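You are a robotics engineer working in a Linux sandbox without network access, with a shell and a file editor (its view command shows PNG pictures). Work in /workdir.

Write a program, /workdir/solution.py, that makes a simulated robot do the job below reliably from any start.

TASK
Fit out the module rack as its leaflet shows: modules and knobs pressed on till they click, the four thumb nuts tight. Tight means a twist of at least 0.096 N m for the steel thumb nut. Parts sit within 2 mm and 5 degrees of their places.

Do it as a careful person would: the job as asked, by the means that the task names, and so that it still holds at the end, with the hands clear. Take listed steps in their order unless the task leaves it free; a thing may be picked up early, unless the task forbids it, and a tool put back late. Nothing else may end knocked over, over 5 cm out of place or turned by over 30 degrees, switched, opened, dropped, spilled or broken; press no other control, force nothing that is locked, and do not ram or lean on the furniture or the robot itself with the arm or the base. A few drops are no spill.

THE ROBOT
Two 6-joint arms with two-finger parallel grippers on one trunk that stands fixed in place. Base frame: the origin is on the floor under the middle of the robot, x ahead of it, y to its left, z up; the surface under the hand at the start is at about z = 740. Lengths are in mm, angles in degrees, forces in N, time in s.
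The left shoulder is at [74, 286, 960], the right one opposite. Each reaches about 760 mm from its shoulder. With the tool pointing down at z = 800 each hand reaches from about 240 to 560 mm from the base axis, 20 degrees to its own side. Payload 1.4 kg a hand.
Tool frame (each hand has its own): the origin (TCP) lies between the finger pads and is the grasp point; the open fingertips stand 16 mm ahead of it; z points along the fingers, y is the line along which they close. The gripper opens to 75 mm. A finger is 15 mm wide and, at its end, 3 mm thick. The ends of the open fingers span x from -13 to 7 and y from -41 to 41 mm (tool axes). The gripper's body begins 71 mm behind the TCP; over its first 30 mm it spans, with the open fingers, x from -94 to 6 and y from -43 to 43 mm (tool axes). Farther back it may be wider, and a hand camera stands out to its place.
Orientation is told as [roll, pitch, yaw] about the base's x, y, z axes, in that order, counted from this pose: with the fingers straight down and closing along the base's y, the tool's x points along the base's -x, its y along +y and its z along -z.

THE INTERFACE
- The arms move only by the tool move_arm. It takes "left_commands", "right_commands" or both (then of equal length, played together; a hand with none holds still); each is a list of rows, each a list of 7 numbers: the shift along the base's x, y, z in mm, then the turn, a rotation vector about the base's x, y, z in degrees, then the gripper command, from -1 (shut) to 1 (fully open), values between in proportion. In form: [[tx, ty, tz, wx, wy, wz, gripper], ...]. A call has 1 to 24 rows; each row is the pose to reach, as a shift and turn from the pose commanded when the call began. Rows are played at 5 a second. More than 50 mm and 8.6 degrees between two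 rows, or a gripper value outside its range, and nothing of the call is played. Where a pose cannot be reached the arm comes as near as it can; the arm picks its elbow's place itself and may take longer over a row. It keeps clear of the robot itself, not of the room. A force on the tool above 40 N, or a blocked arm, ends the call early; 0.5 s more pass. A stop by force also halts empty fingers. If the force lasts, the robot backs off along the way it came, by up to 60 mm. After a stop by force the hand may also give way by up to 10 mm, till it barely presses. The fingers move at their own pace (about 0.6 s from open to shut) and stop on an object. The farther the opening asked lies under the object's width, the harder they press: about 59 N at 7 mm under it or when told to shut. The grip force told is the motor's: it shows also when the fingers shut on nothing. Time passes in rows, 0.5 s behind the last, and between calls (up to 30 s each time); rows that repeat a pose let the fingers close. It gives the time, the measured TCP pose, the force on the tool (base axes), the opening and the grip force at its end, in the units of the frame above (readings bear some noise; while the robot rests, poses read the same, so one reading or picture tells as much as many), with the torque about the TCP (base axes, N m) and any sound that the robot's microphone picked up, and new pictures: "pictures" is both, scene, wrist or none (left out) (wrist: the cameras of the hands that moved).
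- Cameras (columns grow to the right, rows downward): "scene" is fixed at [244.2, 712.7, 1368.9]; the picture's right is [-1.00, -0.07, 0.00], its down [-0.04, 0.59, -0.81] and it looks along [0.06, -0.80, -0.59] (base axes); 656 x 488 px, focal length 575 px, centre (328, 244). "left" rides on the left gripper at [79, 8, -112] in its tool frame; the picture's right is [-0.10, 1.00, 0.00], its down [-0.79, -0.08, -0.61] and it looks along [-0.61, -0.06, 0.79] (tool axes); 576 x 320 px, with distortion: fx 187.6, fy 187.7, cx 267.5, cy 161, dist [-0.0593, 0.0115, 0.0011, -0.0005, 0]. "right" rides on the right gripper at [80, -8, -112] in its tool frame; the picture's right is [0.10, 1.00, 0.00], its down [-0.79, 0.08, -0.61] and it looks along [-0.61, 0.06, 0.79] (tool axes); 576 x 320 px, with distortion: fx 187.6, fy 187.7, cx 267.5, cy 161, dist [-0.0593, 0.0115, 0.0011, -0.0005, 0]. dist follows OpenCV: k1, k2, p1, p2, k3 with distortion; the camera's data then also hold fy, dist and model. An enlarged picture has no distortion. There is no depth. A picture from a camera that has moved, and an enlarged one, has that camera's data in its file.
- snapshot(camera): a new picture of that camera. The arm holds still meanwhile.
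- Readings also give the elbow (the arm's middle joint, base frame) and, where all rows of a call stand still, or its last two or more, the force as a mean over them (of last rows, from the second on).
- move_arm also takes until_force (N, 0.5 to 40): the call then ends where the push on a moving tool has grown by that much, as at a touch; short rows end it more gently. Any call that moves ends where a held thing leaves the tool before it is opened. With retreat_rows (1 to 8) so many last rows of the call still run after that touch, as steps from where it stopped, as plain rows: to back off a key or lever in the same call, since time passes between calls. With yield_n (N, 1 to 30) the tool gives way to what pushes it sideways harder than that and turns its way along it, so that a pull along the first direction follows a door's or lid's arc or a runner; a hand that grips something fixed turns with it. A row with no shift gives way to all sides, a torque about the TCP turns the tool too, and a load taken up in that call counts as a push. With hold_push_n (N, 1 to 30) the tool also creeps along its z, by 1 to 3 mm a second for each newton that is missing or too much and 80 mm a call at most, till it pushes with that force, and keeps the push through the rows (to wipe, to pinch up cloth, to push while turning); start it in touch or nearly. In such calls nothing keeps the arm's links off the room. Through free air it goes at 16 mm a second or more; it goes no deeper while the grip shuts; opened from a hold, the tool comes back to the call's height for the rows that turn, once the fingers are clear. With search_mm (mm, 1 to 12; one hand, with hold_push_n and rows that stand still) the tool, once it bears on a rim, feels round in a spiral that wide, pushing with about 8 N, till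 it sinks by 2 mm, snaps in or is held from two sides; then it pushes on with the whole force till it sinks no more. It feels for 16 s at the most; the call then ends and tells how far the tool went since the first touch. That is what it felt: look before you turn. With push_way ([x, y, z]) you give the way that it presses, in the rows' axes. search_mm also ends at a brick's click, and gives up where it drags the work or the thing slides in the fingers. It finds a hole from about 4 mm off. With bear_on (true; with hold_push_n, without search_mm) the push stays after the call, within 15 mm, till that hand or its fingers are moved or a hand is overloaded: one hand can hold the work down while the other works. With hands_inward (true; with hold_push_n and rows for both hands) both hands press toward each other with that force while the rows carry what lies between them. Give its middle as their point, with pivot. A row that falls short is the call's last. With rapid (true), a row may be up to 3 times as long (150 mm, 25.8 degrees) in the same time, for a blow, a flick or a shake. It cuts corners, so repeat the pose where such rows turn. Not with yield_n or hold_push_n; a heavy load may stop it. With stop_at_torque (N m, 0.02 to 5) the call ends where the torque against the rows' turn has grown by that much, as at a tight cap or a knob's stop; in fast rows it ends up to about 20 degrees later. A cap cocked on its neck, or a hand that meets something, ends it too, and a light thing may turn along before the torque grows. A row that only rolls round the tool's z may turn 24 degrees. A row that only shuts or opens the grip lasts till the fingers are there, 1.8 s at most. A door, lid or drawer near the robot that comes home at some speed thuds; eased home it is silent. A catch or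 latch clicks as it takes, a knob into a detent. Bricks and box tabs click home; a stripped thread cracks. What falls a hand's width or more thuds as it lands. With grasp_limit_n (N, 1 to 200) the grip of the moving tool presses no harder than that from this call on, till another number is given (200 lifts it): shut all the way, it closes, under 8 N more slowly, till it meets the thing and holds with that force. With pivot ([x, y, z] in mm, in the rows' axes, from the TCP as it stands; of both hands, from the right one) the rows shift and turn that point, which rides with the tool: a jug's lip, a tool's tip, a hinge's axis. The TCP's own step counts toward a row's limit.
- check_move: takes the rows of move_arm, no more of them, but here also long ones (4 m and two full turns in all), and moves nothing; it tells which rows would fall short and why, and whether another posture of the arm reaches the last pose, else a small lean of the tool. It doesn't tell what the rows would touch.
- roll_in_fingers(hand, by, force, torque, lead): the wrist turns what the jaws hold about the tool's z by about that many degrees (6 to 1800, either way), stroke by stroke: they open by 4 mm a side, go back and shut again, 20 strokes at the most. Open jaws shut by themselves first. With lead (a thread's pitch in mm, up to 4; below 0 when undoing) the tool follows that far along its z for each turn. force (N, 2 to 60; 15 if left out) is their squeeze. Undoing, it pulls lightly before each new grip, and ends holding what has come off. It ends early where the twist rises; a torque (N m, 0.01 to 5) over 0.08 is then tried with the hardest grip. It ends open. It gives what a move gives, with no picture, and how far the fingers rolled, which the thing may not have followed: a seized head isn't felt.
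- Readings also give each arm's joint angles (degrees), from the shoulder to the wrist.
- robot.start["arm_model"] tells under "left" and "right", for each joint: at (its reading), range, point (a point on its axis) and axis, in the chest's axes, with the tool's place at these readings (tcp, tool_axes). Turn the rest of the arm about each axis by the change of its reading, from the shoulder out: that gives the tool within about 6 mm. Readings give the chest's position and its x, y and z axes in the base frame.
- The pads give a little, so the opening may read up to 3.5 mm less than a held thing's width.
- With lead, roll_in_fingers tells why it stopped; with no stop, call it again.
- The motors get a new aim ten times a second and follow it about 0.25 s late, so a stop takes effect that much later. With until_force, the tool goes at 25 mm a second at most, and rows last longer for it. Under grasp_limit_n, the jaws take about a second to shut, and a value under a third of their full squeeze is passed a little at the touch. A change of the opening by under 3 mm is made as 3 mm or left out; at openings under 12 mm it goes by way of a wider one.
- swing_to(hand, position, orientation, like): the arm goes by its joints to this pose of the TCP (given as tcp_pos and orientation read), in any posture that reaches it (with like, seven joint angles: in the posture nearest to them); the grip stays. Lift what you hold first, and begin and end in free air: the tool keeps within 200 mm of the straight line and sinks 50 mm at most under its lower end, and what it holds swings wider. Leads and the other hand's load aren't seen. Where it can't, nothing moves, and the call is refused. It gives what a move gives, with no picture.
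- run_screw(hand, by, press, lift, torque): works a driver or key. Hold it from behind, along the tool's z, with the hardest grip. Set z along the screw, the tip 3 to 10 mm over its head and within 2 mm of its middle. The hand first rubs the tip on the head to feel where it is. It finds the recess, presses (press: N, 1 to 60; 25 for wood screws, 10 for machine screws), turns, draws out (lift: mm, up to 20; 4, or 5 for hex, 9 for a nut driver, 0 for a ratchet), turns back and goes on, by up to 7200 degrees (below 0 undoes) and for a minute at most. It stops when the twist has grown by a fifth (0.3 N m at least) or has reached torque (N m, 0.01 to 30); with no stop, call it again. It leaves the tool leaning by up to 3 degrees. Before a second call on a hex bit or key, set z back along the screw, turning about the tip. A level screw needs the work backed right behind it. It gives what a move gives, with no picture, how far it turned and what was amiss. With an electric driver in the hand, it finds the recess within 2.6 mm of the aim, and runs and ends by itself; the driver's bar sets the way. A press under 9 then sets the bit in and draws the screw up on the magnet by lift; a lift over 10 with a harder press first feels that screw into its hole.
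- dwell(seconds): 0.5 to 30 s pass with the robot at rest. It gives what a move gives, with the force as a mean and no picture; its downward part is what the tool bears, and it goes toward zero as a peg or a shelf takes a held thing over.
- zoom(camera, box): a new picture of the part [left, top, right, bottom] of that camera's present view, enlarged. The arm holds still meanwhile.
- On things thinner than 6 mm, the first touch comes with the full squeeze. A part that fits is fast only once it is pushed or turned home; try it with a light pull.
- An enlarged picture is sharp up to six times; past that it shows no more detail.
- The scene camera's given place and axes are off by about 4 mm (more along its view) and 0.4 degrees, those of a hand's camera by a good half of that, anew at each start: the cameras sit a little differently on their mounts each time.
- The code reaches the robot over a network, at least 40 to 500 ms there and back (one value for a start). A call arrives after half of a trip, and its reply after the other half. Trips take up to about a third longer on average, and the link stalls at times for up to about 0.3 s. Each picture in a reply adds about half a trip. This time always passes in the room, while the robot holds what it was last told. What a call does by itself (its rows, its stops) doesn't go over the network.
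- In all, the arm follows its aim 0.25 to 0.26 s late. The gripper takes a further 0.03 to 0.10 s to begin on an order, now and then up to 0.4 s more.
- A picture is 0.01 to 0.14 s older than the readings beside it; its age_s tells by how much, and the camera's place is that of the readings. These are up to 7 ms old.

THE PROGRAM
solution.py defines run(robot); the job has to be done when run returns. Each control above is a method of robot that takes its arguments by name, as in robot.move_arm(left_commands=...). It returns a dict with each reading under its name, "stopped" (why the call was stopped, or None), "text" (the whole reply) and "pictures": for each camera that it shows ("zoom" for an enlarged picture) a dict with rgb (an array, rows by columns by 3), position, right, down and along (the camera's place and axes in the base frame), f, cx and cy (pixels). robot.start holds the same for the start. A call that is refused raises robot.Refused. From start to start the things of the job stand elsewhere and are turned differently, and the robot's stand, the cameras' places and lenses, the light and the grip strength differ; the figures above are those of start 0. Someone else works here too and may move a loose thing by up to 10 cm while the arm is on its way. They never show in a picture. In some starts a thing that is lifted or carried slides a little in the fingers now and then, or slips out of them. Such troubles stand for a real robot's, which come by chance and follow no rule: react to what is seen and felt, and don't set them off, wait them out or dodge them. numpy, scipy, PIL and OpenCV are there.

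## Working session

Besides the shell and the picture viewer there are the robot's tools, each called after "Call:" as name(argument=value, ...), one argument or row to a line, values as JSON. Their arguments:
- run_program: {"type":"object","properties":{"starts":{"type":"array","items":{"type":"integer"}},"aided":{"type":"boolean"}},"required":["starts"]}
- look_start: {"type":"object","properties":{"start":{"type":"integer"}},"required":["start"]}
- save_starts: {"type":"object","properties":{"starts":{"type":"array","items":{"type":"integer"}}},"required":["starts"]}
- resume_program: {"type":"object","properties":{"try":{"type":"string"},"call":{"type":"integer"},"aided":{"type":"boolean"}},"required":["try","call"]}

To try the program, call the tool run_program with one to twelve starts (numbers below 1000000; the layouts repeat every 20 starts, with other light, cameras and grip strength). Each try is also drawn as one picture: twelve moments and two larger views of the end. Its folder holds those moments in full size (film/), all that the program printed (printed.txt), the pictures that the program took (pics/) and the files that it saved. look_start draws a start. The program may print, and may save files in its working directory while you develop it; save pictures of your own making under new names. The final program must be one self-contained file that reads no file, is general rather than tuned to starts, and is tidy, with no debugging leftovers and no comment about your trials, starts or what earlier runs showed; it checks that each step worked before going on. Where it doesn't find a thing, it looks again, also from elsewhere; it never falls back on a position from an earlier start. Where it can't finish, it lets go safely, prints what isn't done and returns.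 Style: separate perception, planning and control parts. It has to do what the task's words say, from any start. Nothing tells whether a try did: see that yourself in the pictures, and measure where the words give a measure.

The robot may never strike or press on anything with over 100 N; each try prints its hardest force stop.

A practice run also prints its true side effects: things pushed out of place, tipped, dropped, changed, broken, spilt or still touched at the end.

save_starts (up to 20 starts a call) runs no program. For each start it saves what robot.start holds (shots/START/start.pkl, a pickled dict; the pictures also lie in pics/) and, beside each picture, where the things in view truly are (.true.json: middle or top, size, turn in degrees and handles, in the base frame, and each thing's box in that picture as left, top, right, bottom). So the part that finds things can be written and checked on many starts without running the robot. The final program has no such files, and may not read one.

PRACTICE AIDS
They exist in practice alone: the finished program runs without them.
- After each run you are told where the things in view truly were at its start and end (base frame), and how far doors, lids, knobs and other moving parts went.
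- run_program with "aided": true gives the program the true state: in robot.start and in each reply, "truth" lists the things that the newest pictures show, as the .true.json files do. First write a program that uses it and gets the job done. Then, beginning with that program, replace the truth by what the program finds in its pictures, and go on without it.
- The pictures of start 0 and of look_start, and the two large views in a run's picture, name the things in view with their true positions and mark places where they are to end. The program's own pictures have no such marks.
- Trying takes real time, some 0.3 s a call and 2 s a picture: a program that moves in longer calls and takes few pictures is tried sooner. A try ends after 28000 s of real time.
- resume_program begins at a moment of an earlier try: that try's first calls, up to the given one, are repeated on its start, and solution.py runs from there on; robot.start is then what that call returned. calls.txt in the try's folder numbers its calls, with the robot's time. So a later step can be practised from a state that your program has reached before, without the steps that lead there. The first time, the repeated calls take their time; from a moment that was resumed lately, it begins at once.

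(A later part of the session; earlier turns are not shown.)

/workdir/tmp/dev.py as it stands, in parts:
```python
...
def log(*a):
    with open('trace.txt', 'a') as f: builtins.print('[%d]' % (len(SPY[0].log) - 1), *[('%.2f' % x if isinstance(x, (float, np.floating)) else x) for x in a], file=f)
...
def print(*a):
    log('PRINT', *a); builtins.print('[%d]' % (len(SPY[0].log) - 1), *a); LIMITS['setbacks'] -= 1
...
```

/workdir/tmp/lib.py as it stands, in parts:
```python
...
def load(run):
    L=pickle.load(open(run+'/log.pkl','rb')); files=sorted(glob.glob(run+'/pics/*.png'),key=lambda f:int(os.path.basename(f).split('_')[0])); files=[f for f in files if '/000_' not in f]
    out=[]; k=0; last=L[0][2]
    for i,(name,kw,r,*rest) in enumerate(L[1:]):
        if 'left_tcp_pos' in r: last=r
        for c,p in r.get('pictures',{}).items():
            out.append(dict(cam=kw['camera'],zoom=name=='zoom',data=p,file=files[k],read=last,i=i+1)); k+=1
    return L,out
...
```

```bash
cd /workdir; f=runs/041_start350/trace.txt; awk -F'[][]' '$2>=176 && $2<=222' $f | grep -v "verdict\|NOPLAN\|  see " | cut -c1-170; echo ...; awk -F'[][]' '$2>=406 && $2<=418' $f | grep -v "verdict\|NOPLAN\|  see " | cut -c1-170; awk -F'[][]' '$2>=755 && $2<=757' runs/041_start340/trace.txt | grep -v "  see " | cut -c1-120; python3 - <<'E'
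import pickle,glob,collections
c=collections.Counter()
for f in glob.glob('runs/03[3-7]_start*/log.pkl')+glob.glob('runs/041_start*/log.pkl'):
    for n,kw,r,_ in pickle.load(open(f,'rb')):
        if r.get('heard'): c[n,r['heard']]+=1
print(c)
E
```

```text
[176]    go [ 0.5  2.5  1.5  0.3 -0.   0.1]
[178]    go [ 0.2  0.7 -1.3 -0.   0.3  0. ]
[180]    dip [  0.7  -0.3 -20.3  -0.2   0.2  -0.1] gap [ 0.5 -0.6 31.7] F[3.  2.1 0.4] Mz -0.02 op 25.4
[181]    go [ 0.7 -0.7 -0.3 -0.  -0.2 -0.1]
[182]    press (4.0,) [-0.6 -0.5 -3.6 -0.   0.3  0. ] gap [-1.  -0.6  0.4] F[-3.  -2.6  0.6] Mz 0.0 op 25.4
[183]     ! {'right hand out of reach, approached as far as the arm can': "row 1 (row 1: the arm can't take that pose from this posture; short by 0.0 mm and 3.0 degrees)"
[183] PRINT Setback: the right arm stopped: row 1 (row 1: the arm can't take that pose from this posture; short by 0.0 mm and 3.0 degrees).
[185]  PUSHPLAN yellow module right yaw25 tilt30 roll0
[188]    height 0.95
[189]    go [-1.2 -0.1 -2.7 -0.1  0.3  0.1]
[190]    go [ 1.5  0.8  3.   0.1 -0.3 -0. ]
[191]    height 1.07
[192]    go [-0.1 -0.5  0.1  0.1 -0.1 -0.1]
[193]    dip [ 0.3 -0.7  0.5  0.2 -0.3 -0.1] gap [-0.1 -0.2  1.1] F[3.3 1.8 3.4] Mz 0.04 op 0.0
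[194]    fingers F[2.7 1.6 3.5] Mz -0.03 op 0.0 moved [-0.1 -0.  -0.2]
[195]    fingers F[-0.1  1.5  0.6] Mz 0.03 op 23.8 moved [-3.4  6.6  0.7]
[196]    go [-0.7 -0.1 -4.3 -0.1  0.3 -0. ]
[197]    height 1.45
[197]  PUSHED yellow module False 406.30
[197]  PUSHPLAN yellow module right yaw70 tilt30 roll0
[199]    height 1.14
[200]    go [-1.5  0.1 -4.5 -0.3  0.2 -0.1]
[201]    go [-1.3 -0.   1.5 -0.3  0.2 -0. ]
[202]    height 1.10
[203]    go [ 1.3  1.3  2.2  0.1 -0.4  0.2]
[204]    go [-2.5 -0.6 -5.4 -0.2  0.6 -0. ]
[205]    dip [ 1.  -0.1  1.9  0.5 -0.2 -0. ] gap [ 0.3 -0.   1.1] F[-0.3  0.4  2.7] Mz -0.01 op 0.0
[206]    fingers F[4.6 1.8 2.9] Mz -0.02 op 0.0 moved [-0.1 -0.1  0. ]
[207]    fingers F[-2.8 -0.8 -0.7] Mz 0.01 op 24.0 moved [-0.2 -0.   0.1]
[208]    go [ 0.3  0.2  1.3  0.1 -0.3 -0.1]
[209]    height 1.18
[209]  PUSHED yellow module False 424.90
[209]  PUSHPLAN yellow module right yaw-20 tilt30 roll0
[211]    height 0.95
[212]    go [-0.1 -0.8 -5.  -0.2  0.2 -0. ]
[213]    go [ 1.5  0.7  4.5  0.1 -0.4  0. ]
[214]    height 0.99
[215]    go [ 0.1  0.6 -0.5  0.  -0.   0. ]
[216]    dip [-0.6  0.4 -0.6  0.1  0.1  0.2] gap [0.3 0.1 1. ] F[6.6 4.4 2.2] Mz -0.01 op 0.0
[217]    fingers F[6.9 3.9 3. ] Mz -0.01 op 0.0 moved [0. 0. 0.]
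[218]    fingers F[1.2 1.5 3.2] Mz -0.03 op 23.8 moved [-4.8 -6.5  0.6]
[219]    go [-1.9 -0.7 -2.2 -0.2  0.4  0.1]
[220]    height 1.03
[220]  PUSHED yellow module False 444.60
[220]  PUSHPLAN yellow module left yaw-64 tilt42 roll0
...
[406]    fingers F[0.4 0.3 1.7] Mz 0.0 op 24.0 moved [ 0.2 -0.2  0.1]
[407]    go [ 1.8  0.9  1.7  0.1 -0.2  0. ]
[408]    height 0.78
[408]  PUSHED green module True 812.00
[408] FIT module green True 812.00 cpu 22.89
[408]  PUSHPLAN yellow module right yaw25 tilt24 roll0
[410]    height 1.11
[411]    height 1.07
[412]    dip [ 0.4 -1.2  0.9 -0.2 -0.2  0. ] F[9.4 5.  5.9] Mz 0.02 op 0.0
[413]    fingers F[9.7 4.9 5.8] Mz 0.02 op 0.0 moved [-0.1  0.1 -0.1]
[414]     ! {'heard': 'snap'}
[414]    press (21, 0.0) [-2.5 -0.3  2.1  0.   0.5  0.1] F[-7.2 -2.9 -1.5] Mz -0.03 op 0.0
[415]    fingers F[ 0.1 -0.8  0. ] Mz 0.0 op 24.0 moved [-0.1  0.2  0.3]
[416]    go [-0.  -0.2  0.9 -0.  -0.3  0. ]
[417]    height 0.19
[417]  PUSHED yellow module True 827.50
[417] FIT module yellow True 827.50 cpu 0.90
[417]  PLAN thumb nut final cost 4.0/1.3 left w18/34 yaw-87 tilt29 roll0 -> [-60.  63.  66.] a0 yaw-1 tilt30 roll0 cpu 0
[755]     ! {'heard': 'snap'}
[755]    fingers F[ 0.3 -0.6 -0.1] Mz -0.01 op 29.7 moved [ 0.1 -0.1  0.7]
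[755]  MOUNTED blue large knob False 1695.10
[756]    go [-0.2  0.1 -2.4  0.2  0.2 -0. ]
[757]    height 0.88
Counter({('move_arm', 'snap'): 498, ('move_arm', 'pop'): 6, ('move_arm', 'thud'): 2})
```

```bash
cd /workdir && cat build.sh && cat src/p7_arm.py
```

```text
#!/bin/bash
# build.sh [dev files...] : concatenates the parts (and dev files) into solution.py
cd /workdir; cat src/p[0-9]*.py "$@" > solution.py; python3 -c "import solution" && wc -l solution.py


# ======================================================================================================
# Control: arms and cameras
# ======================================================================================================

class Setback(Exception):
    """A step did not work out; it may be tried anew."""


def tool_reading(reply, hand):
    turn = Rotation.from_euler("xyz", reply[f"{hand}_orientation"], degrees=True).as_matrix()
    return pose(reply[f"{hand}_tcp_pos"], turn @ TOOL_DOWN)


class Arm:
    """Moves one hand to true poses, making up for the arm's errors and for the friction in its joints."""

    FRICTION = np.array([0.3, 0.7, 0.55, 0.45, 0.45, 0.4]) * DEG     # how far a joint trails its command
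    STIFFNESS = np.array([80, 80, 80, 10, 10, 10]) * 1e3             # N mm for each radian that it is held back
    WIDEST, FULL_GRIP = 75.0, 200.0

    def __init__(self, robot, world, hand):
        self.robot, self.world, self.hand, self.errors = robot, world, hand, world.errors[hand]
        self.white = None
        self.grip = 1.0
        self.clicked = False                # whether something has been heard to click home
        self.read(robot.start)
        self.aim = self.q.copy()            # the joint angles last commanded
        self.aim_known = True
        self.slack = np.zeros(6)            # the middle of the range of commands over which each joint sticks

    @property
    def q(self):
        return self.world.joints[self.hand]

    @property
    def pose(self):
        return self.world.pose(self.hand)

    def call(self, name, **arguments):
        try:
            return getattr(self.robot, name)(**arguments)
        except self.robot.Refused as refusal:
            raise Setback(f"{name} was refused: {refusal}") from refusal

    def read(self, reply):
        self.reply, self.opening = reply, reply[f"{self.hand}_opening"]
        self.clicked |= any(sound in str(reply.get("heard")) for sound in ("snap", "click"))
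        self.note(tool_reading(reply, self.hand))

    def note(self, reading):
        q = joints_for(self.hand, reading)
        if np.isnan(q).any():
            told = np.array(self.reply[f"{self.hand}_joint angles"]) - [0, 0, 0, 90, 0, 90, 0]
            q = told[[0, 1, 3, 4, 5, 6]] * [-SIDE[self.hand], 1, 1, 1, SIDE[self.hand], -SIDE[self.hand]] * DEG
        self.world.arm_moved(self.hand, q)

    def send(self, aims, **options):
        """Plays joint commands as rows."""
        pace = 3.0 if options.get("rapid") else 1.35
        aims = [q for a, b in zip([self.aim, *aims], aims) for q in joint_steps(self.hand, [a, b], pace) or [b]]
        for first in range(0, len(aims), 24):
            origin, batch = forward(self.hand, self.aim), aims[first:first + 24]
            twists = [twist_to(origin, forward(self.hand, q)) for q in batch]
            rows = [[float(v) for v in (*twist[:3], *twist[3:] / DEG, self.grip)] for twist in twists]
            self.read(self.call("move_arm", **{f"{self.hand}_commands": rows}, **options))
            trouble = self.reply["stopped"] or next((self.reply[key] for key in self.reply if "reach" in key), None)
            if trouble:
                self.aim, self.aim_known = self.q + self.slack, False
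                raise Setback(f"the {self.hand} arm stopped: {trouble}")
            self.aim = batch[-1]

    def regain_aim(self):
        """After a stop the commanded pose is unknown; a swing to where the hand is makes it known again."""
        q = np.clip(self.q, JOINT_LOW, JOINT_HIGH)
        T = forward(self.hand, q)
        turn = Rotation.from_matrix(T[:3, :3] @ TOOL_DOWN.T).as_euler("xyz", degrees=True)
        with contextlib.suppress(Setback):
            self.read(self.call("swing_to", hand=self.hand, position=T[:3, 3].tolist(), orientation=turn.tolist(),
                                like=self.reply[f"{self.hand}_joint angles"]))
            self.aim, self.aim_known, self.slack = q, True, np.zeros(6)

    def leads(self, path):
        """The commands that make the joints follow a path of readings in spite of their friction."""
        lead, aims = np.clip(self.aim - self.q - self.slack, -self.FRICTION, self.FRICTION), []
        for before, q in zip([self.q, *path], path):
            lead = np.clip(lead + 4 * (q - before), -self.FRICTION, self.FRICTION)
            aims.append(q + self.slack + lead)
        return aims

    def follow(self, path, wait=0, free=True, **options):
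        """Goes along a path of readings, after some rows of rest.

        In free air it then waits for the arm to stop swaying, and learns how the joints trail.
        """
        if len(path) == 0:
            return
        before, aims = self.q, self.leads(path)
        self.send([self.aim] * wait + aims + aims[-1:] * (4 if free else 1), **options)
        if free:
            moved = (np.abs(self.q - before) > 0.08 * DEG) & (np.abs(aims[-1] - path[-1] - self.slack) > 0.99 * self.FRICTION)
            slack, trail = self.slack + 0.5 * moved * (path[-1] - self.q), self.aim - self.q
            self.slack = np.clip(np.clip(slack, trail - 1.4 * self.FRICTION, trail + 1.4 * self.FRICTION), -4 * DEG, 4 * DEG)

    def joints_at(self, T):
        q = self.errors.joints(T, self.world.sense[self.hand])
        if joint_room(q) < -2 * DEG:
            raise Setback(f"the {self.hand} arm does not reach that pose")
        return q

    def line(self, start, T, pace):
        """Readings along the straight line between two true poses, pace mm a row."""
        twist = twist_to(start, T)
        count = int(np.ceil(max(np.linalg.norm(twist[:3]) / pace, np.linalg.norm(twist[3:]) / (3 * DEG), 1)))
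        return [self.joints_at(nudged(start, twist * k / count)) for k in range(1, count + 1)]

    def go(self, T, pace=10.0, free=True):
        self.follow(self.line(self.pose, T, pace), free=free)

    def settle(self, T, within, tries):
        """Goes to a pose again as long as it is missed by more than so many mm."""
        for _ in range(tries):
            if np.linalg.norm((self.pose - T)[:3, 3]) > within:
                self.go(T)

    def dip(self, T, rise, depth):
        """Lifts the hand to rise above a pose and lets it down gently, at most to depth below it."""
        top = raised(T, rise)
        up = self.line(self.pose, top, 8.0)
        self.follow(up + up[-1:] + self.line(top, shifted(T, -depth * EZ), 3.5), free=False)

    def press(self, T, point, *forces):
        """Pushes down at a point with about so many N in turn, while something keeps the tool near a pose."""
        q = self.joints_at(T)
        reach = lever(point - T[:3, 3]) @ jacobian(self.hand, q)
        give = reach[2] * (1 / self.STIFFNESS + self.errors.values[ArmErrors.FLEX] / 1000)
        goals = [q + self.slack - force * give for force in forces]
        self.send([aim for a, b in zip([self.aim, *goals], goals) for aim in (*np.linspace(a, b, 4)[1:], b, b)])

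    def drag(self, way, length):
        """Goes so far along a way against a steady load, adding step by step to the command what the joints fall short."""
        start = self.pose
        for _ in range(24):
            gone = (self.pose - start)[:3, 3] @ way
            if gone > length - 2:
                break
            goal = self.aim + self.joints_at(shifted(start, min(gone + 6, length) * way)) - self.q
            self.send([(self.aim + goal) / 2, goal])

    def points(self):
        """Points on the hand and on what it holds."""
        held, width = self.world.held(self.hand), max(self.opening, (self.grip + 1) / 2 * self.WIDEST)
        return np.vstack([hand_points(self.world.mount(self.hand), width), *([carry(held.local, held.shape.skin)] if held else [])])

    def above(self, T):
        """The pose over another from which the hand can travel, or the highest that it reaches."""
        lift = terrain_of(self.world).lift_needed(T[None], self.points())[0]
        for height in np.linspace(max(lift, 0), 0, 12):
            if joint_room(self.errors.joints(raised(T, height)), EASY_LOW if height > 1.5 * HOVER else JOINT_LOW) > 0:
                break
        return raised(T, height)

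    def rise(self):
        top = self.above(self.pose)
        if top[2, 3] > self.pose[2, 3] + 8:
            start = raised(self.pose, min(20, top[2, 3] - self.pose[2, 3]))
            self.follow(self.line(self.pose, start, 7.0) + self.line(start, top, 20.0))
        if not self.aim_known:
            self.regain_aim()

    def travel(self, T):
        """Goes to a true pose over everything in the way."""
        self.travel_by_joints(self.joints_at(T))

    def travel_by_joints(self, goal):
        self.rise()
        self.follow(plan_way(self.errors, terrain_of(self.world), self.q, goal, self.points()))

    def park(self):
        goal = PARKED * [SIDE[self.hand], 1, 1, 1, 1, 1]
        if np.abs(goal - self.q).max() > 5 * DEG:
            self.travel_by_joints(goal)

    def open_to(self, width):
        """Sets the opening that the fingers take from the next row on."""
        self.grip = float(np.clip(2 * width / self.WIDEST - 1, -1, 1))

    def work_fingers(self, width, rows=4, force=FULL_GRIP):
        self.open_to(width)
        self.send([self.aim] * rows, grasp_limit_n=force)

    def snapshot(self):
        data = self.call("snapshot", camera=self.hand)["pictures"][self.hand]
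        if self.white is None:
            self.white = white_of(data["rgb"])
        return self.take_in(data)

    def zoom(self, towards, times):
        """An enlarged picture round a direction, given as tangents of angles from the camera's axis."""
        lens = self.robot.start["pictures"][self.hand]
        size = np.array(lens["rgb"].shape[1::-1])
        half = size / (2 * times)
        middle = np.clip([lens["cx"], lens["cy"]] + lens["f"] * towards * (1 - 0.05 * min(towards @ towards, 2)),
                         half, size - half)
        box = [int(v) for v in (*middle - half, *middle + half)]
        return self.take_in(self.call("zoom", camera=self.hand, box=box)["pictures"]["zoom"])

    def take_in(self, data):
        self.note(camera_pose(data) @ inverse(self.world.mounts[self.hand]))
        picture = Picture(data, self.white)
        picture.T, picture.hand = self.world.camera(self.hand), (hand_shape(self.opening), self.pose)
        return picture
```

```bash
cd /workdir && cat src/p9_job.py
```

```text
# ======================================================================================================
# Control: handling the parts
# ======================================================================================================

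def closeness(thing):
    """How many times a picture of a thing between the fingers is enlarged."""
    return 4 if thing.round else 2


def squared_up(thing, grasp):
    """The pose in the tool of a thing that the pads have just centred and squared up."""
    planned, now = grasp.held[:3, :3], thing.local[:3, :3]
    swing = rotvec(turn_onto(planned[:, 2], now[:, 2]) if thing.round else now @ planned.T)[1]
    return pose(carry(thing.local, grasp.centre) * [1, 0, 1], rot(swing * EY) @ planned) @ pose(-grasp.centre)


class Handler:
    """Takes loose parts up and sets them down."""

    LIGHT_GRIP = 12.0       # N; a hard squeeze would shoot a round part out from between the fingertips

    def __init__(self, world, scout):
        self.world, self.scout = world, scout
        self.grasp, self.origin = None, None        # how the last part was taken up, and from which pose

    def pick(self, thing, grasp):
        """Takes a part up in a pinch, which squares it up between the pads."""
        world, arm = self.world, self.reach_for(thing, grasp)
        self.close_on(arm, thing, grasp, 3.5, Arm.FULL_GRIP)
        local = squared_up(thing, grasp)
        world.put(thing, local, spread((1.0, 0.4, 0.8), (0.7, 1.5, 0.7), local[:3, :3] @ grasp.centre), arm.hand)
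        self.scout.look(arm, world.middle(thing), closeness(thing))
        arm.rise()
        self.check_hold(arm, thing)
        return arm

    def snatch(self, thing, grasp):
        """Brings a part to a free place in a grip that holds by friction alone."""
        arm = self.reach_for(thing, grasp)
        self.close_on(arm, thing, grasp, grasp.width / 2, self.LIGHT_GRIP if thing.round else Arm.FULL_GRIP)
        self.world.loosen(thing, 1.5, 5)
        self.scout.track(arm, thing, self.world.middle(thing), closeness(thing))
        self.empty_hands()

    def reach_for(self, thing, grasp):
        """Brings the open fingers down round a part."""
        world, scout = self.world, self.scout
        on_thing = inverse(world.pose(thing)) @ grasp.tool

        def tool(height=0.0):
            return raised(world.pose(thing) @ on_thing, height)

        thing.misses.append(grasp.tool)
        arm = scout.use(grasp.hand)
        arm.rise()
        arm.open_to(grasp.opening)
        arm.travel(arm.above(tool()))
        scout.confirm(arm, thing, 3 if thing.round else 2)
        arm.go(tool(HOVER))
        scout.confirm(arm, thing, closeness(thing))
        arm.settle(tool(HOVER), 2.0, 1)
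        scout.album, aim = [], np.zeros(3)
        for rise in (HOVER, 10, 10, 10):
            arm.dip(shifted(tool(), aim), rise, 1.0)
            miss = (arm.pose - tool())[:3, 3]
            if miss[2] > 15:
                thing.sure = False
                raise Setback(f"something keeps the fingers from the {thing}")
            if np.linalg.norm(miss[:2]) < 2.8 and -3 < miss[2] < 1.8:
                break
            aim = np.clip(aim - 0.7 * miss, -3, 3)
        return arm

    def close_on(self, arm, thing, grasp, leeway, force):
        world = self.world
        self.grasp, self.origin = grasp, world.pose(thing)
        arm.work_fingers(0.0, 5 if force == Arm.FULL_GRIP else 9, force)
        if abs(arm.opening - grasp.width) > leeway:
            thing.sure = False
            arm.work_fingers(grasp.opening)
            raise Setback(f"the fingers did not close on the {thing} as planned")
        thing.misses, thing.fallen = thing.misses[:-1], False
        world.hand_over(thing, arm.hand)

    def check_hold(self, arm, thing, point=None, times=None):
        """Looks at a held thing, and at what lies round a point; it has to sit in the fingers much as planned."""
        if arm.opening < self.grasp.width / 2:
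            raise Setback(f"the {thing} has slipped out")
        self.scout.track(arm, thing, self.world.middle(thing) if point is None else point, times or closeness(thing))
        planned, now = self.grasp.held, thing.local
        turn = angle_between(planned[:3, 2], now[:3, 2]) if thing.round else np.linalg.norm(twist_to(planned, now)[3:])
        if turn > 12 * DEG or np.linalg.norm(carry(now, self.grasp.centre) - carry(planned, self.grasp.centre)) > 10:
            raise Setback(f"the {thing} has shifted in the fingers")

    def set_down(self, arm, thing, target):
        world = self.world

        def tool(height=0.0):
            return shifted(target, height * EZ) @ inverse(thing.local)

        arm.travel(arm.above(tool()))
        self.scout.track(arm, thing, (world.middle(thing) + target[:3, 3]) / 2, 2)
        arm.go(tool(16))
        self.scout.track(arm, thing, world.middle(thing), closeness(thing))
        for depth in (3.0, 6.0):
            arm.dip(tool(), 10, depth)
            if (arm.pose - tool())[2, 3] < 2.0:
                break
        arm.work_fingers(arm.opening + RELEASE[False])
        world.hand_over(thing, None)
        thing.sure, self.scout.refuted = False, []
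        arm.rise()

    def draw_rack(self, hand, tool, length):
        """Pinches a wall of the rack and slides it so far toward the robot."""
        world, arm, rack = self.world, self.scout.use(hand), self.world.rack
        on_rack = inverse(world.pose(rack)) @ tool
        arm.rise()
        arm.open_to(LOOKING_WIDTH)
        arm.travel(arm.above(tool))
        self.scout.look(arm, world.middle(rack), 2)
        arm.go(shifted(world.pose(rack) @ on_rack, HOVER * EZ))
        arm.settle(world.pose(rack) @ on_rack, 2.0, 2)
        arm.work_fingers(0.0, 5)
        start = arm.pose
        try:
            arm.drag(-world.site[:3, 0], length)
            arm.go(arm.pose, free=False)
        finally:
            arm.work_fingers(LOOKING_WIDTH)
            rack.local = shifted(rack.local, (arm.pose - start)[:3, 3] * [1, 1, 0])
            world.loosen(rack, (5, 5, 0), (0, 0, 3))
            self.scout.album = []
            self.scout.calibrate(hand, 2)

    def empty_hands(self):
        """Takes the hands up, and sets down at a free place what they still hold."""
        world = self.world
        for hand, arm in self.scout.arms.items():
            thing = world.held(hand)
            arm.rise()
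            if thing and arm.opening < self.grasp.width / 2:
                self.scout.note_fall(thing)
            elif thing:
                self.scout.track(arm, thing, world.middle(thing), closeness(thing))
                planner, grasp = Planner(world, thing, None, hand), self.grasp._replace(held=thing.local)
                move = planner.aside([grasp]) or planner.as_taken(grasp, self.origin[:3, :3])
                self.set_down(arm, thing, move.target if move else self.origin)


class HoleOdds:
    """Where a hole may lie round the place at which it is seen, given the landings that missed it."""

    GRID = level_shifts(3.5, 0.35)[:, :2]
    CAPTURE, SCATTER = 0.7, 0.7

    def __init__(self):
        squares = (self.GRID ** 2).sum(1)
        self.odds = np.exp(-0.5 * squares / 0.7 ** 2) + 0.07 * np.exp(-0.5 * squares / 1.8 ** 2)

    def missed(self, landing):
        self.odds *= 1 - 0.7 * np.exp(-(np.linalg.norm(self.GRID - landing, axis=1) / self.CAPTURE) ** 4)

    def best_aim(self):
        squares = ((self.GRID[:, None] - self.GRID) ** 2).sum(2)
        return self.GRID[(np.exp(-0.5 * squares / self.SCATTER ** 2) @ self.odds).argmax()]


class Mounting:
    """Puts one held part on its seat. The arm is too coarse to hit it at once, so it taps till the part sinks in."""

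    RISE, DEPTH, TAPS = 6.0, 7.0, 45

    def __init__(self, handler, arm, thing, seat, target):
        self.handler, self.world, self.arm, self.thing, self.seat = handler, handler.world, arm, thing, seat
        turn = self.world.pose(seat.base)[:3, :3].T @ target[:3, :3]
        self.local = seat.local @ pose(R=rots(2, np.arctan2(turn[1, 0], turn[0, 0]) * thing.round))

    def seated(self):
        return self.world.pose(self.seat.base) @ self.local

    def tool(self, height, offset=(0.0, 0.0)):
        """The pose of the tool that holds the part so high over its seat, and so far beside it."""
        return shifted(self.seated(), (*offset, height)) @ inverse(self.thing.local)

    def gap(self):
        return (self.world.pose(self.thing) - self.seated())[:3, 3]

    def look(self, times=None):
        mouth = self.seated()[:3, 3] + self.seat.entry * EZ
        self.handler.check_hold(self.arm, self.thing, (mouth + self.world.middle(self.thing)) / 2, times)
        if self.seat.base.doubts > 1:
            raise Setback(f"the {self.seat.base} is not where it was last seen")

    def press(self, height, *forces):
        self.arm.press(self.tool(height), self.seated()[:3, 3] + height * EZ, *forces)

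    def carry_out(self):
        """Leaves the part on its seat, pressed home unless it is a nut."""
        arm, thing, entry = self.arm, self.thing, self.seat.entry
        arm.travel(arm.above(self.tool(entry)))
        self.look(2)
        arm.go(self.tool(entry + 14))
        self.look()
        arm.go(self.tool(entry + self.RISE))
        self.look()
        arm.clicked = False
        self.tap_in()
        if thing.kind != "nut":
            push_till_click(arm, self.tool(0.0), self.seated()[:3, 3], thing)
        height = max(self.gap()[2], 0.0)
        self.world.put(thing, shifted(self.local, height * EZ), spread((0.3, 0.3, 1.5), 0.2), self.seat.base)
        arm.work_fingers(arm.opening + RELEASE[True])

    def find_level(self):
        """The height at which a round part stands on its shaft or stud, felt by setting it down beside the hole."""
        entry, beside = self.seat.entry, 3.5 * unit(self.arm.pose[:2, 1])
        for offset in (beside, -beside, 1.5 * beside):
            self.arm.dip(self.tool(entry, offset), self.RISE, self.DEPTH)
            aside, sunk = np.linalg.norm(self.gap()[:2]), entry - self.gap()[2]
            if self.thing.kind != "nut" and sunk > 2.5 and aside < 5 and self.goes_on(entry):
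                break
            if (2.5 if sunk > 2 else 1.8) < aside < 7:
                self.world.felt(self.thing, self.seat.base, self.gap()[2] - entry + 0.3)
                return self.look_again(self.gap()[2])
            if sunk > 2:
                self.arm.go(self.tool(entry + self.RISE, self.gap()[:2]))
        return entry

    def look_again(self, level):
        """Lifts the part off a level for another look; returns that level as it is then reckoned."""
        self.arm.go(self.tool(level + self.RISE))
        before = self.gap()[2]
        self.look()
        change = self.gap()[2] - before
        return level + change if abs(change) < 1.5 else level

    def tap_in(self):
        arm, thing = self.arm, self.thing
        levels = [self.find_level() if thing.round else self.seat.entry]
        hole, drift = HoleOdds(), np.zeros(2)
        for tap in range(1, self.TAPS + 1):
            if self.on_shaft(self.seat.entry):
                return
            aim, level = hole.best_aim(), np.median(levels[-3:])
            arm.dip(self.tool(level, aim - drift), self.RISE, self.DEPTH if thing.round else 18.0)
            landing, height = self.gap()[:2], self.gap()[2]
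            if level - height > (1.5 if thing.round else 6.0) and self.goes_on(level):
                return
            hole.missed(landing)
            drift = np.clip(drift + max(1 / (tap + 1), 0.25) * (landing - aim), -4, 4)
            if not thing.round:
                self.look_again(level)
            elif height > level + 3 or tap % 14 == 0:
                self.look_again(max(height, level))
                levels = [self.find_level()]
            elif tap % 7 == 0:
                levels = [self.look_again(level)]
            elif height > level - 1.5:
                levels.append(height)
        raise Setback(f"the {thing} does not find its seat")

    def goes_on(self, level):
        """Whether the part, having sunk a little, goes on down under a light push."""
        if self.thing.kind == "module":
            self.arm.go(self.tool(4.0), 6.0, free=False)
            self.press(4.0, 4.0)
            return self.gap()[2] < 7.5
        if self.thing.kind != "nut":
            self.press(level - self.seat.entry + 3.0, 3.0)
            return self.on_shaft(level)
        if level - self.gap()[2] < 2.5:
            self.press(level - 3.5, 3.0)
        if level - self.gap()[2] < 2.5:
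            return False
        self.start_thread()
        return level - self.gap()[2] > 2.7

    def on_shaft(self, level):
        """Whether the part is a knob that has clicked, or is far below the level of its shaft's top."""
        return self.thing in self.world.knobs and (self.arm.clicked or level - self.gap()[2] > 5.5)

    def start_thread(self):
        """Turns a nut that has sunk on its stud, pushing lightly, as far as the hand can."""
        arm, world = self.arm, self.world
        centre, start = pose(world.pose(self.thing)[:3, 3]), self.tool(self.gap()[2], self.gap()[:2])
        tools = centre @ poses_of(0.0, rots(2, -np.arange(6, 151, 6) * DEG)) @ inverse(centre) @ start
        costs = crowded(effort(world, arm.hand, tools, 20), world, terrain_of(world), arm.hand, tools, STROKE_OPENING)
        count = np.argmin(np.append(np.isfinite(costs), False))
        arm.follow([arm.joints_at(shifted(T, -5 * EZ)) for T in tools[:count]], free=False)
        arm.press(arm.pose, centre[:3, 3], 1.0)


def push_till_click(arm, tool, point, thing):
    """Presses at a point of a part ever harder, taking the load off each time; only a click proves it fast."""
    with contextlib.suppress(Setback):          # an arm that stops has given all it can, and takes the load off itself
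        for force in (14, 20, 26) if thing.round else (21, 26, 31):
            arm.press(tool, point, force, 0.0)
            if arm.clicked:
                break
    thing.fitted = arm.clicked


class Finisher:
    """Checks the parts that sit on their seats, and pushes home those that have not clicked."""

    def __init__(self, world, scout):
        self.world, self.scout = world, scout

    def height(self, arm, thing, seat, times):
        """How high a part is seen to sit over its seat."""
        world = self.world
        world.loosen(thing, (0, 0, 0.6), 0)
        if self.scout.look(arm, world.middle(thing), times)[1].get(thing, 1.0) < POOR_MATCH:
            thing.doubts += 1
        return thing.local[2, 3] - seat.local[2, 3]

    def inspect(self, arm, thing, seat):
        """Takes the hand off a part that it has put on, and sees whether that is still there."""
        arm.go(shifted(arm.pose, 24 * EZ), 7.0)
        self.world.loosen(self.world.rack, (0.5, 0.5, 0), (0, 0, 0.2))
        self.height(arm, thing, seat, closeness(thing))
        if thing.doubts and not thing.fitted:
            self.world.forget(thing)

    def push(self, thing, seat):
        """Pushes a part home: a knob in a fresh pinch, which keeps it from tipping; a module with the shut fingertips."""
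        world = self.world
        if thing.round:
            point, pads, opening = 10 * EZ, GRIP_POINT, 2 * RADIUS[thing.kind] + RELEASE[True]
        else:
            point, pads, opening = np.array([HANDLE_X, 0.0, thing.shape.high[2]]), FINGERTIP_Z * EZ, 0.0
        plan = plan_push(world, thing, point, pads, opening)
        if plan is None:
            raise Setback(f"no finger gets at the {thing}")
        arm, on_thing = self.scout.use(plan[0]), inverse(world.pose(thing)) @ plan[1]
        thing.misses.append(plan[1])
        arm.rise()
        arm.open_to(opening)
        arm.travel(arm.above(plan[1]))
        for times in (2, closeness(thing)):
            self.height(arm, thing, seat, times)
            arm.settle(raised(world.pose(thing) @ on_thing, 18), 1.5, 2)
        arm.clicked = False
        arm.dip(world.pose(thing) @ on_thing, 18, 1.0 if thing.round else 4.0)
        arm.work_fingers(0.0, 5)
        push_till_click(arm, arm.pose, carry(arm.pose, pads), thing)
        arm.work_fingers(max(opening, LOOKING_WIDTH))
        self.inspect(arm, thing, seat)


class Tightening:
    """Turns a nut that sits on its stud, stroke by stroke, till it is tight."""

    GRIP = 30.0             # N, while the nut runs freely
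    TWIST = 0.18            # N m, at which the last stroke ends

    def __init__(self, finisher, nut, seat):
        self.finisher, self.world, self.nut, self.seat = finisher, finisher.world, nut, seat
        plan = plan_strokes(self.world, nut, seat)
        if plan is None:
            raise Setback("no hand can turn the thumb nut")
        self.arm, self.on_seat = finisher.scout.use(plan[0]), inverse(self.world.pose(seat.base) @ seat.local) @ plan[1]

    def tools(self, lift=0.0):
        """The tool poses of a stroke round the nut at its present height."""
        return pose(self.world.pose(self.nut)[:3, 3] + lift * EZ, self.world.pose(self.seat.base)[:3, :3]) @ self.on_seat

    def approach(self):
        arm = self.arm
        arm.rise()
        arm.open_to(STROKE_OPENING)
        arm.travel(arm.above(self.tools()[0]))
        arm.go(self.tools(20)[0])
        self.finisher.height(arm, self.nut, self.seat, 4)
        arm.settle(self.tools(20)[0], 2.0, 1)
        arm.go(self.tools()[0], 5.0)

    def height(self):
        """Brings the open fingers round the nut, and sees how far it still has to go."""
        self.arm.settle(self.tools()[0], 3.0, 2)
        height = self.finisher.height(self.arm, self.nut, self.seat, 5)
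        if self.nut.doubts > 3:
            self.world.forget(self.nut)
            raise Setback("the thumb nut is not on its stud")
        return height

    def turn(self, push, rows, **options):
        """Shuts the fingers and turns through one stroke, in so many rows for each of its steps."""
        arm = self.arm
        aside = pose((np.clip((inverse(self.tools()[0]) @ arm.pose)[0, 3], -3, 3), 0, 0))
        path = [arm.joints_at(T @ aside) for T in self.tools(-push)]
        arm.open_to(0.0)
        arm.follow([q for a, b in zip(path, path[1:]) for q in np.linspace(a, b, rows + 1)[1:]], 5, False, **options)

    def turn_back(self):
        self.arm.open_to(STROKE_OPENING)
        self.arm.follow([self.arm.joints_at(T) for T in self.tools()[::-1]], 3, grasp_limit_n=Arm.FULL_GRIP, rapid=True)

    def run_down(self):
        """Turns the nut in quick strokes till it has come down on its panel, or sinks no more."""
        heights, window = [self.height()], 1 + 42 // (len(self.on_seat) - 1)
        while heights[-1] > 0.3 and (len(heights) <= window or heights[-1 - window] - heights[-1] > 0.5):
            self.turn(5.0 * (heights[-1] > 4), 1, grasp_limit_n=self.GRIP, rapid=True)
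            self.turn_back()
            heights.append(self.height())

    def pull_tight(self):
        """Makes a slow stroke with the hardest grip; tells whether the full twist stopped it at once."""
        arm, start = self.arm, self.arm.pose
        try:
            self.turn(0.0, 3, grasp_limit_n=Arm.FULL_GRIP, stop_at_torque=self.TWIST)
        except Setback:
            tight = "torque" in str(arm.reply["stopped"]) and abs(twist_to(start, arm.pose)[5]) < 30 * DEG
            arm.work_fingers(STROKE_OPENING)
            self.approach()
            return tight
        self.turn_back()
        return False

    def carry_out(self):
        """The nut counts as tight once it has withstood the full twist twice on end, down on its panel."""
        self.approach()
        self.run_down()
        withstood = 0
        for _ in range(7):
            withstood = withstood + 1 if self.pull_tight() else 0
            height = self.height()
            if withstood == 2:
                self.nut.fitted = height < 1.2
                return


# ======================================================================================================
# The job
# ======================================================================================================

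# The leaflet's steps; each names the parts that it puts on, by kind and by the colour of their module.
STEPS = [[("module", "red"), ("module", "blue")], [("module", "yellow"), ("module", "green")],
         *([(kind, colour) for colour in COLOURS] for kind in ("nut", "large", "small"))]


def attempt(action):
    """Tells whether an action went through without a setback."""
    try:
        action()
    except Setback as setback:
        print(f"Setback: {setback}.")
        return False
    return True


class Job:
    ROUNDS, TRIES = 2, 12

    def __init__(self, robot):
        start = robot.start
        self.world = World({hand: inverse(tool_reading(start, hand)) @ camera_pose(start["pictures"][hand]) for hand in HANDS})
        self.scout = Scout(self.world, {hand: Arm(robot, self.world, hand) for hand in HANDS})
        self.handler, self.finisher = Handler(self.world, self.scout), Finisher(self.world, self.scout)
        self.scene, self.done = start["pictures"]["scene"], set()

    def carry_out(self):
        for action in (lambda: self.scout.prepare(self.scene), self.scout.take_stock):
            if not any(attempt(action) for _ in range(3)):
                return
        if any(cramped(self.world, thing) for thing in self.world.parts):
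            self.open_gap()
        for step in STEPS:
            for _, item in itertools.product(range(self.ROUNDS), step):
                if item not in self.done and self.fit(*item):
                    self.done.add(item)
            if not self.done.issuperset(step):
                return

    def open_gap(self):
        """Makes room behind the empty rack: clears the board before it, and draws it forward."""
        world, handler = self.world, self.handler
        for thing in world.parts * 2:
            if before_rack(world, thing):
                attempt(lambda: self.put_aside(thing, carry(world.site, (-30, 0, 0)), 165))
                attempt(handler.empty_hands)
        for _ in range(3):
            plan, length = plan_drawing(world), RACK_SHIFT + (inverse(world.site) @ world.pose(world.rack))[0, 3]
            if plan and length > 9:
                attempt(lambda: handler.draw_rack(*plan, length))

    def candidates(self, kind, colour):
        world = self.world
        if kind != "nut":
            return [thing for thing in world.parts if (thing.kind, thing.colour) == (kind, colour)]
        return [nut for nut in world.nuts if nut.parent is not world.rack or abs(nut.local[1, 3] - SLOT_Y[colour]) < 10]

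    def fit(self, kind, colour):
        """Works on one part till it is home; tells whether that succeeded."""
        def next_move():
            self.handler.empty_hands()
            if self.world.rack.doubts > 1:
                self.scout.regain_bearings()
            thing = self.scout.locate(self.candidates(kind, colour))
            self.advance(thing, seat_of(self.world, thing, colour))

        for _ in range(self.TRIES):
            attempt(next_move)
            if any(thing.fitted for thing in self.candidates(kind, colour)):
                return True
        return False

    def advance(self, thing, seat):
        """Makes the next move with a part."""
        world, handler, finisher = self.world, self.handler, self.finisher
        if thing.parent is seat.base:
            return Tightening(finisher, thing, seat).carry_out() if thing.kind == "nut" else finisher.push(thing, seat)
        move = Planner(world, thing, seat, self.scout.hand).next_move()
        if move is None:
            return self.make_room(thing, seat)
        snatch = plan_snatch(world, thing, move.grasp.cost)
        if snatch:
            handler.snatch(thing, snatch)
        elif move.final:
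            arm = handler.pick(thing, move.grasp)
            Mounting(handler, arm, thing, seat, move.target).carry_out()
            finisher.inspect(arm, thing, seat)
        else:
            handler.set_down(handler.pick(thing, move.grasp), thing, move.target)

    def put_aside(self, thing, place, radius):
        """Moves a part to somewhere outside a circle; tells whether there was a way to."""
        keep_clear = Shape().cylinder(0, 0, radius, (0, 40), "any").done(30), pose((*place[:2], TABLE_Z))
        move = Planner(self.world, self.scout.locate([thing]), None, self.scout.hand, keep_clear=[keep_clear]).aside()
        if move:
            self.handler.set_down(self.handler.pick(thing, move.grasp), thing, move.target)
        return move is not None

    def make_room(self, thing, seat):
        """For a part that no hand can pinch: moves a neighbour out of its way, or else snatches the part away."""
        world, place = self.world, self.world.middle(thing)
        neighbour = plan_clearing(world, thing, seat, self.scout.hand)
        if neighbour and self.put_aside(neighbour, place, 110):
            return
        snatch = plan_snatch(world, thing) if thing.found else None
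        if snatch is None:
            self.scout.refuted.append(place)
            world.forget(thing)
            raise Setback(f"no hand can bring the {thing} to its place")
        self.handler.snatch(thing, snatch)

    def leave(self):
        """Lets go of everything, takes the hands away and tells what is not done."""
        for action in (self.handler.empty_hands, *(arm.park for arm in self.scout.arms.values())):
            attempt(action)
        missing = [f"{kind} ({colour})" for step in STEPS for kind, colour in step if (kind, colour) not in self.done]
        print(f"Not done: {', '.join(missing)}." if missing else "The rack is fitted out.")


def run(robot):
    job = Job(robot)
    try:
        job.carry_out()
    finally:
        job.leave()
```

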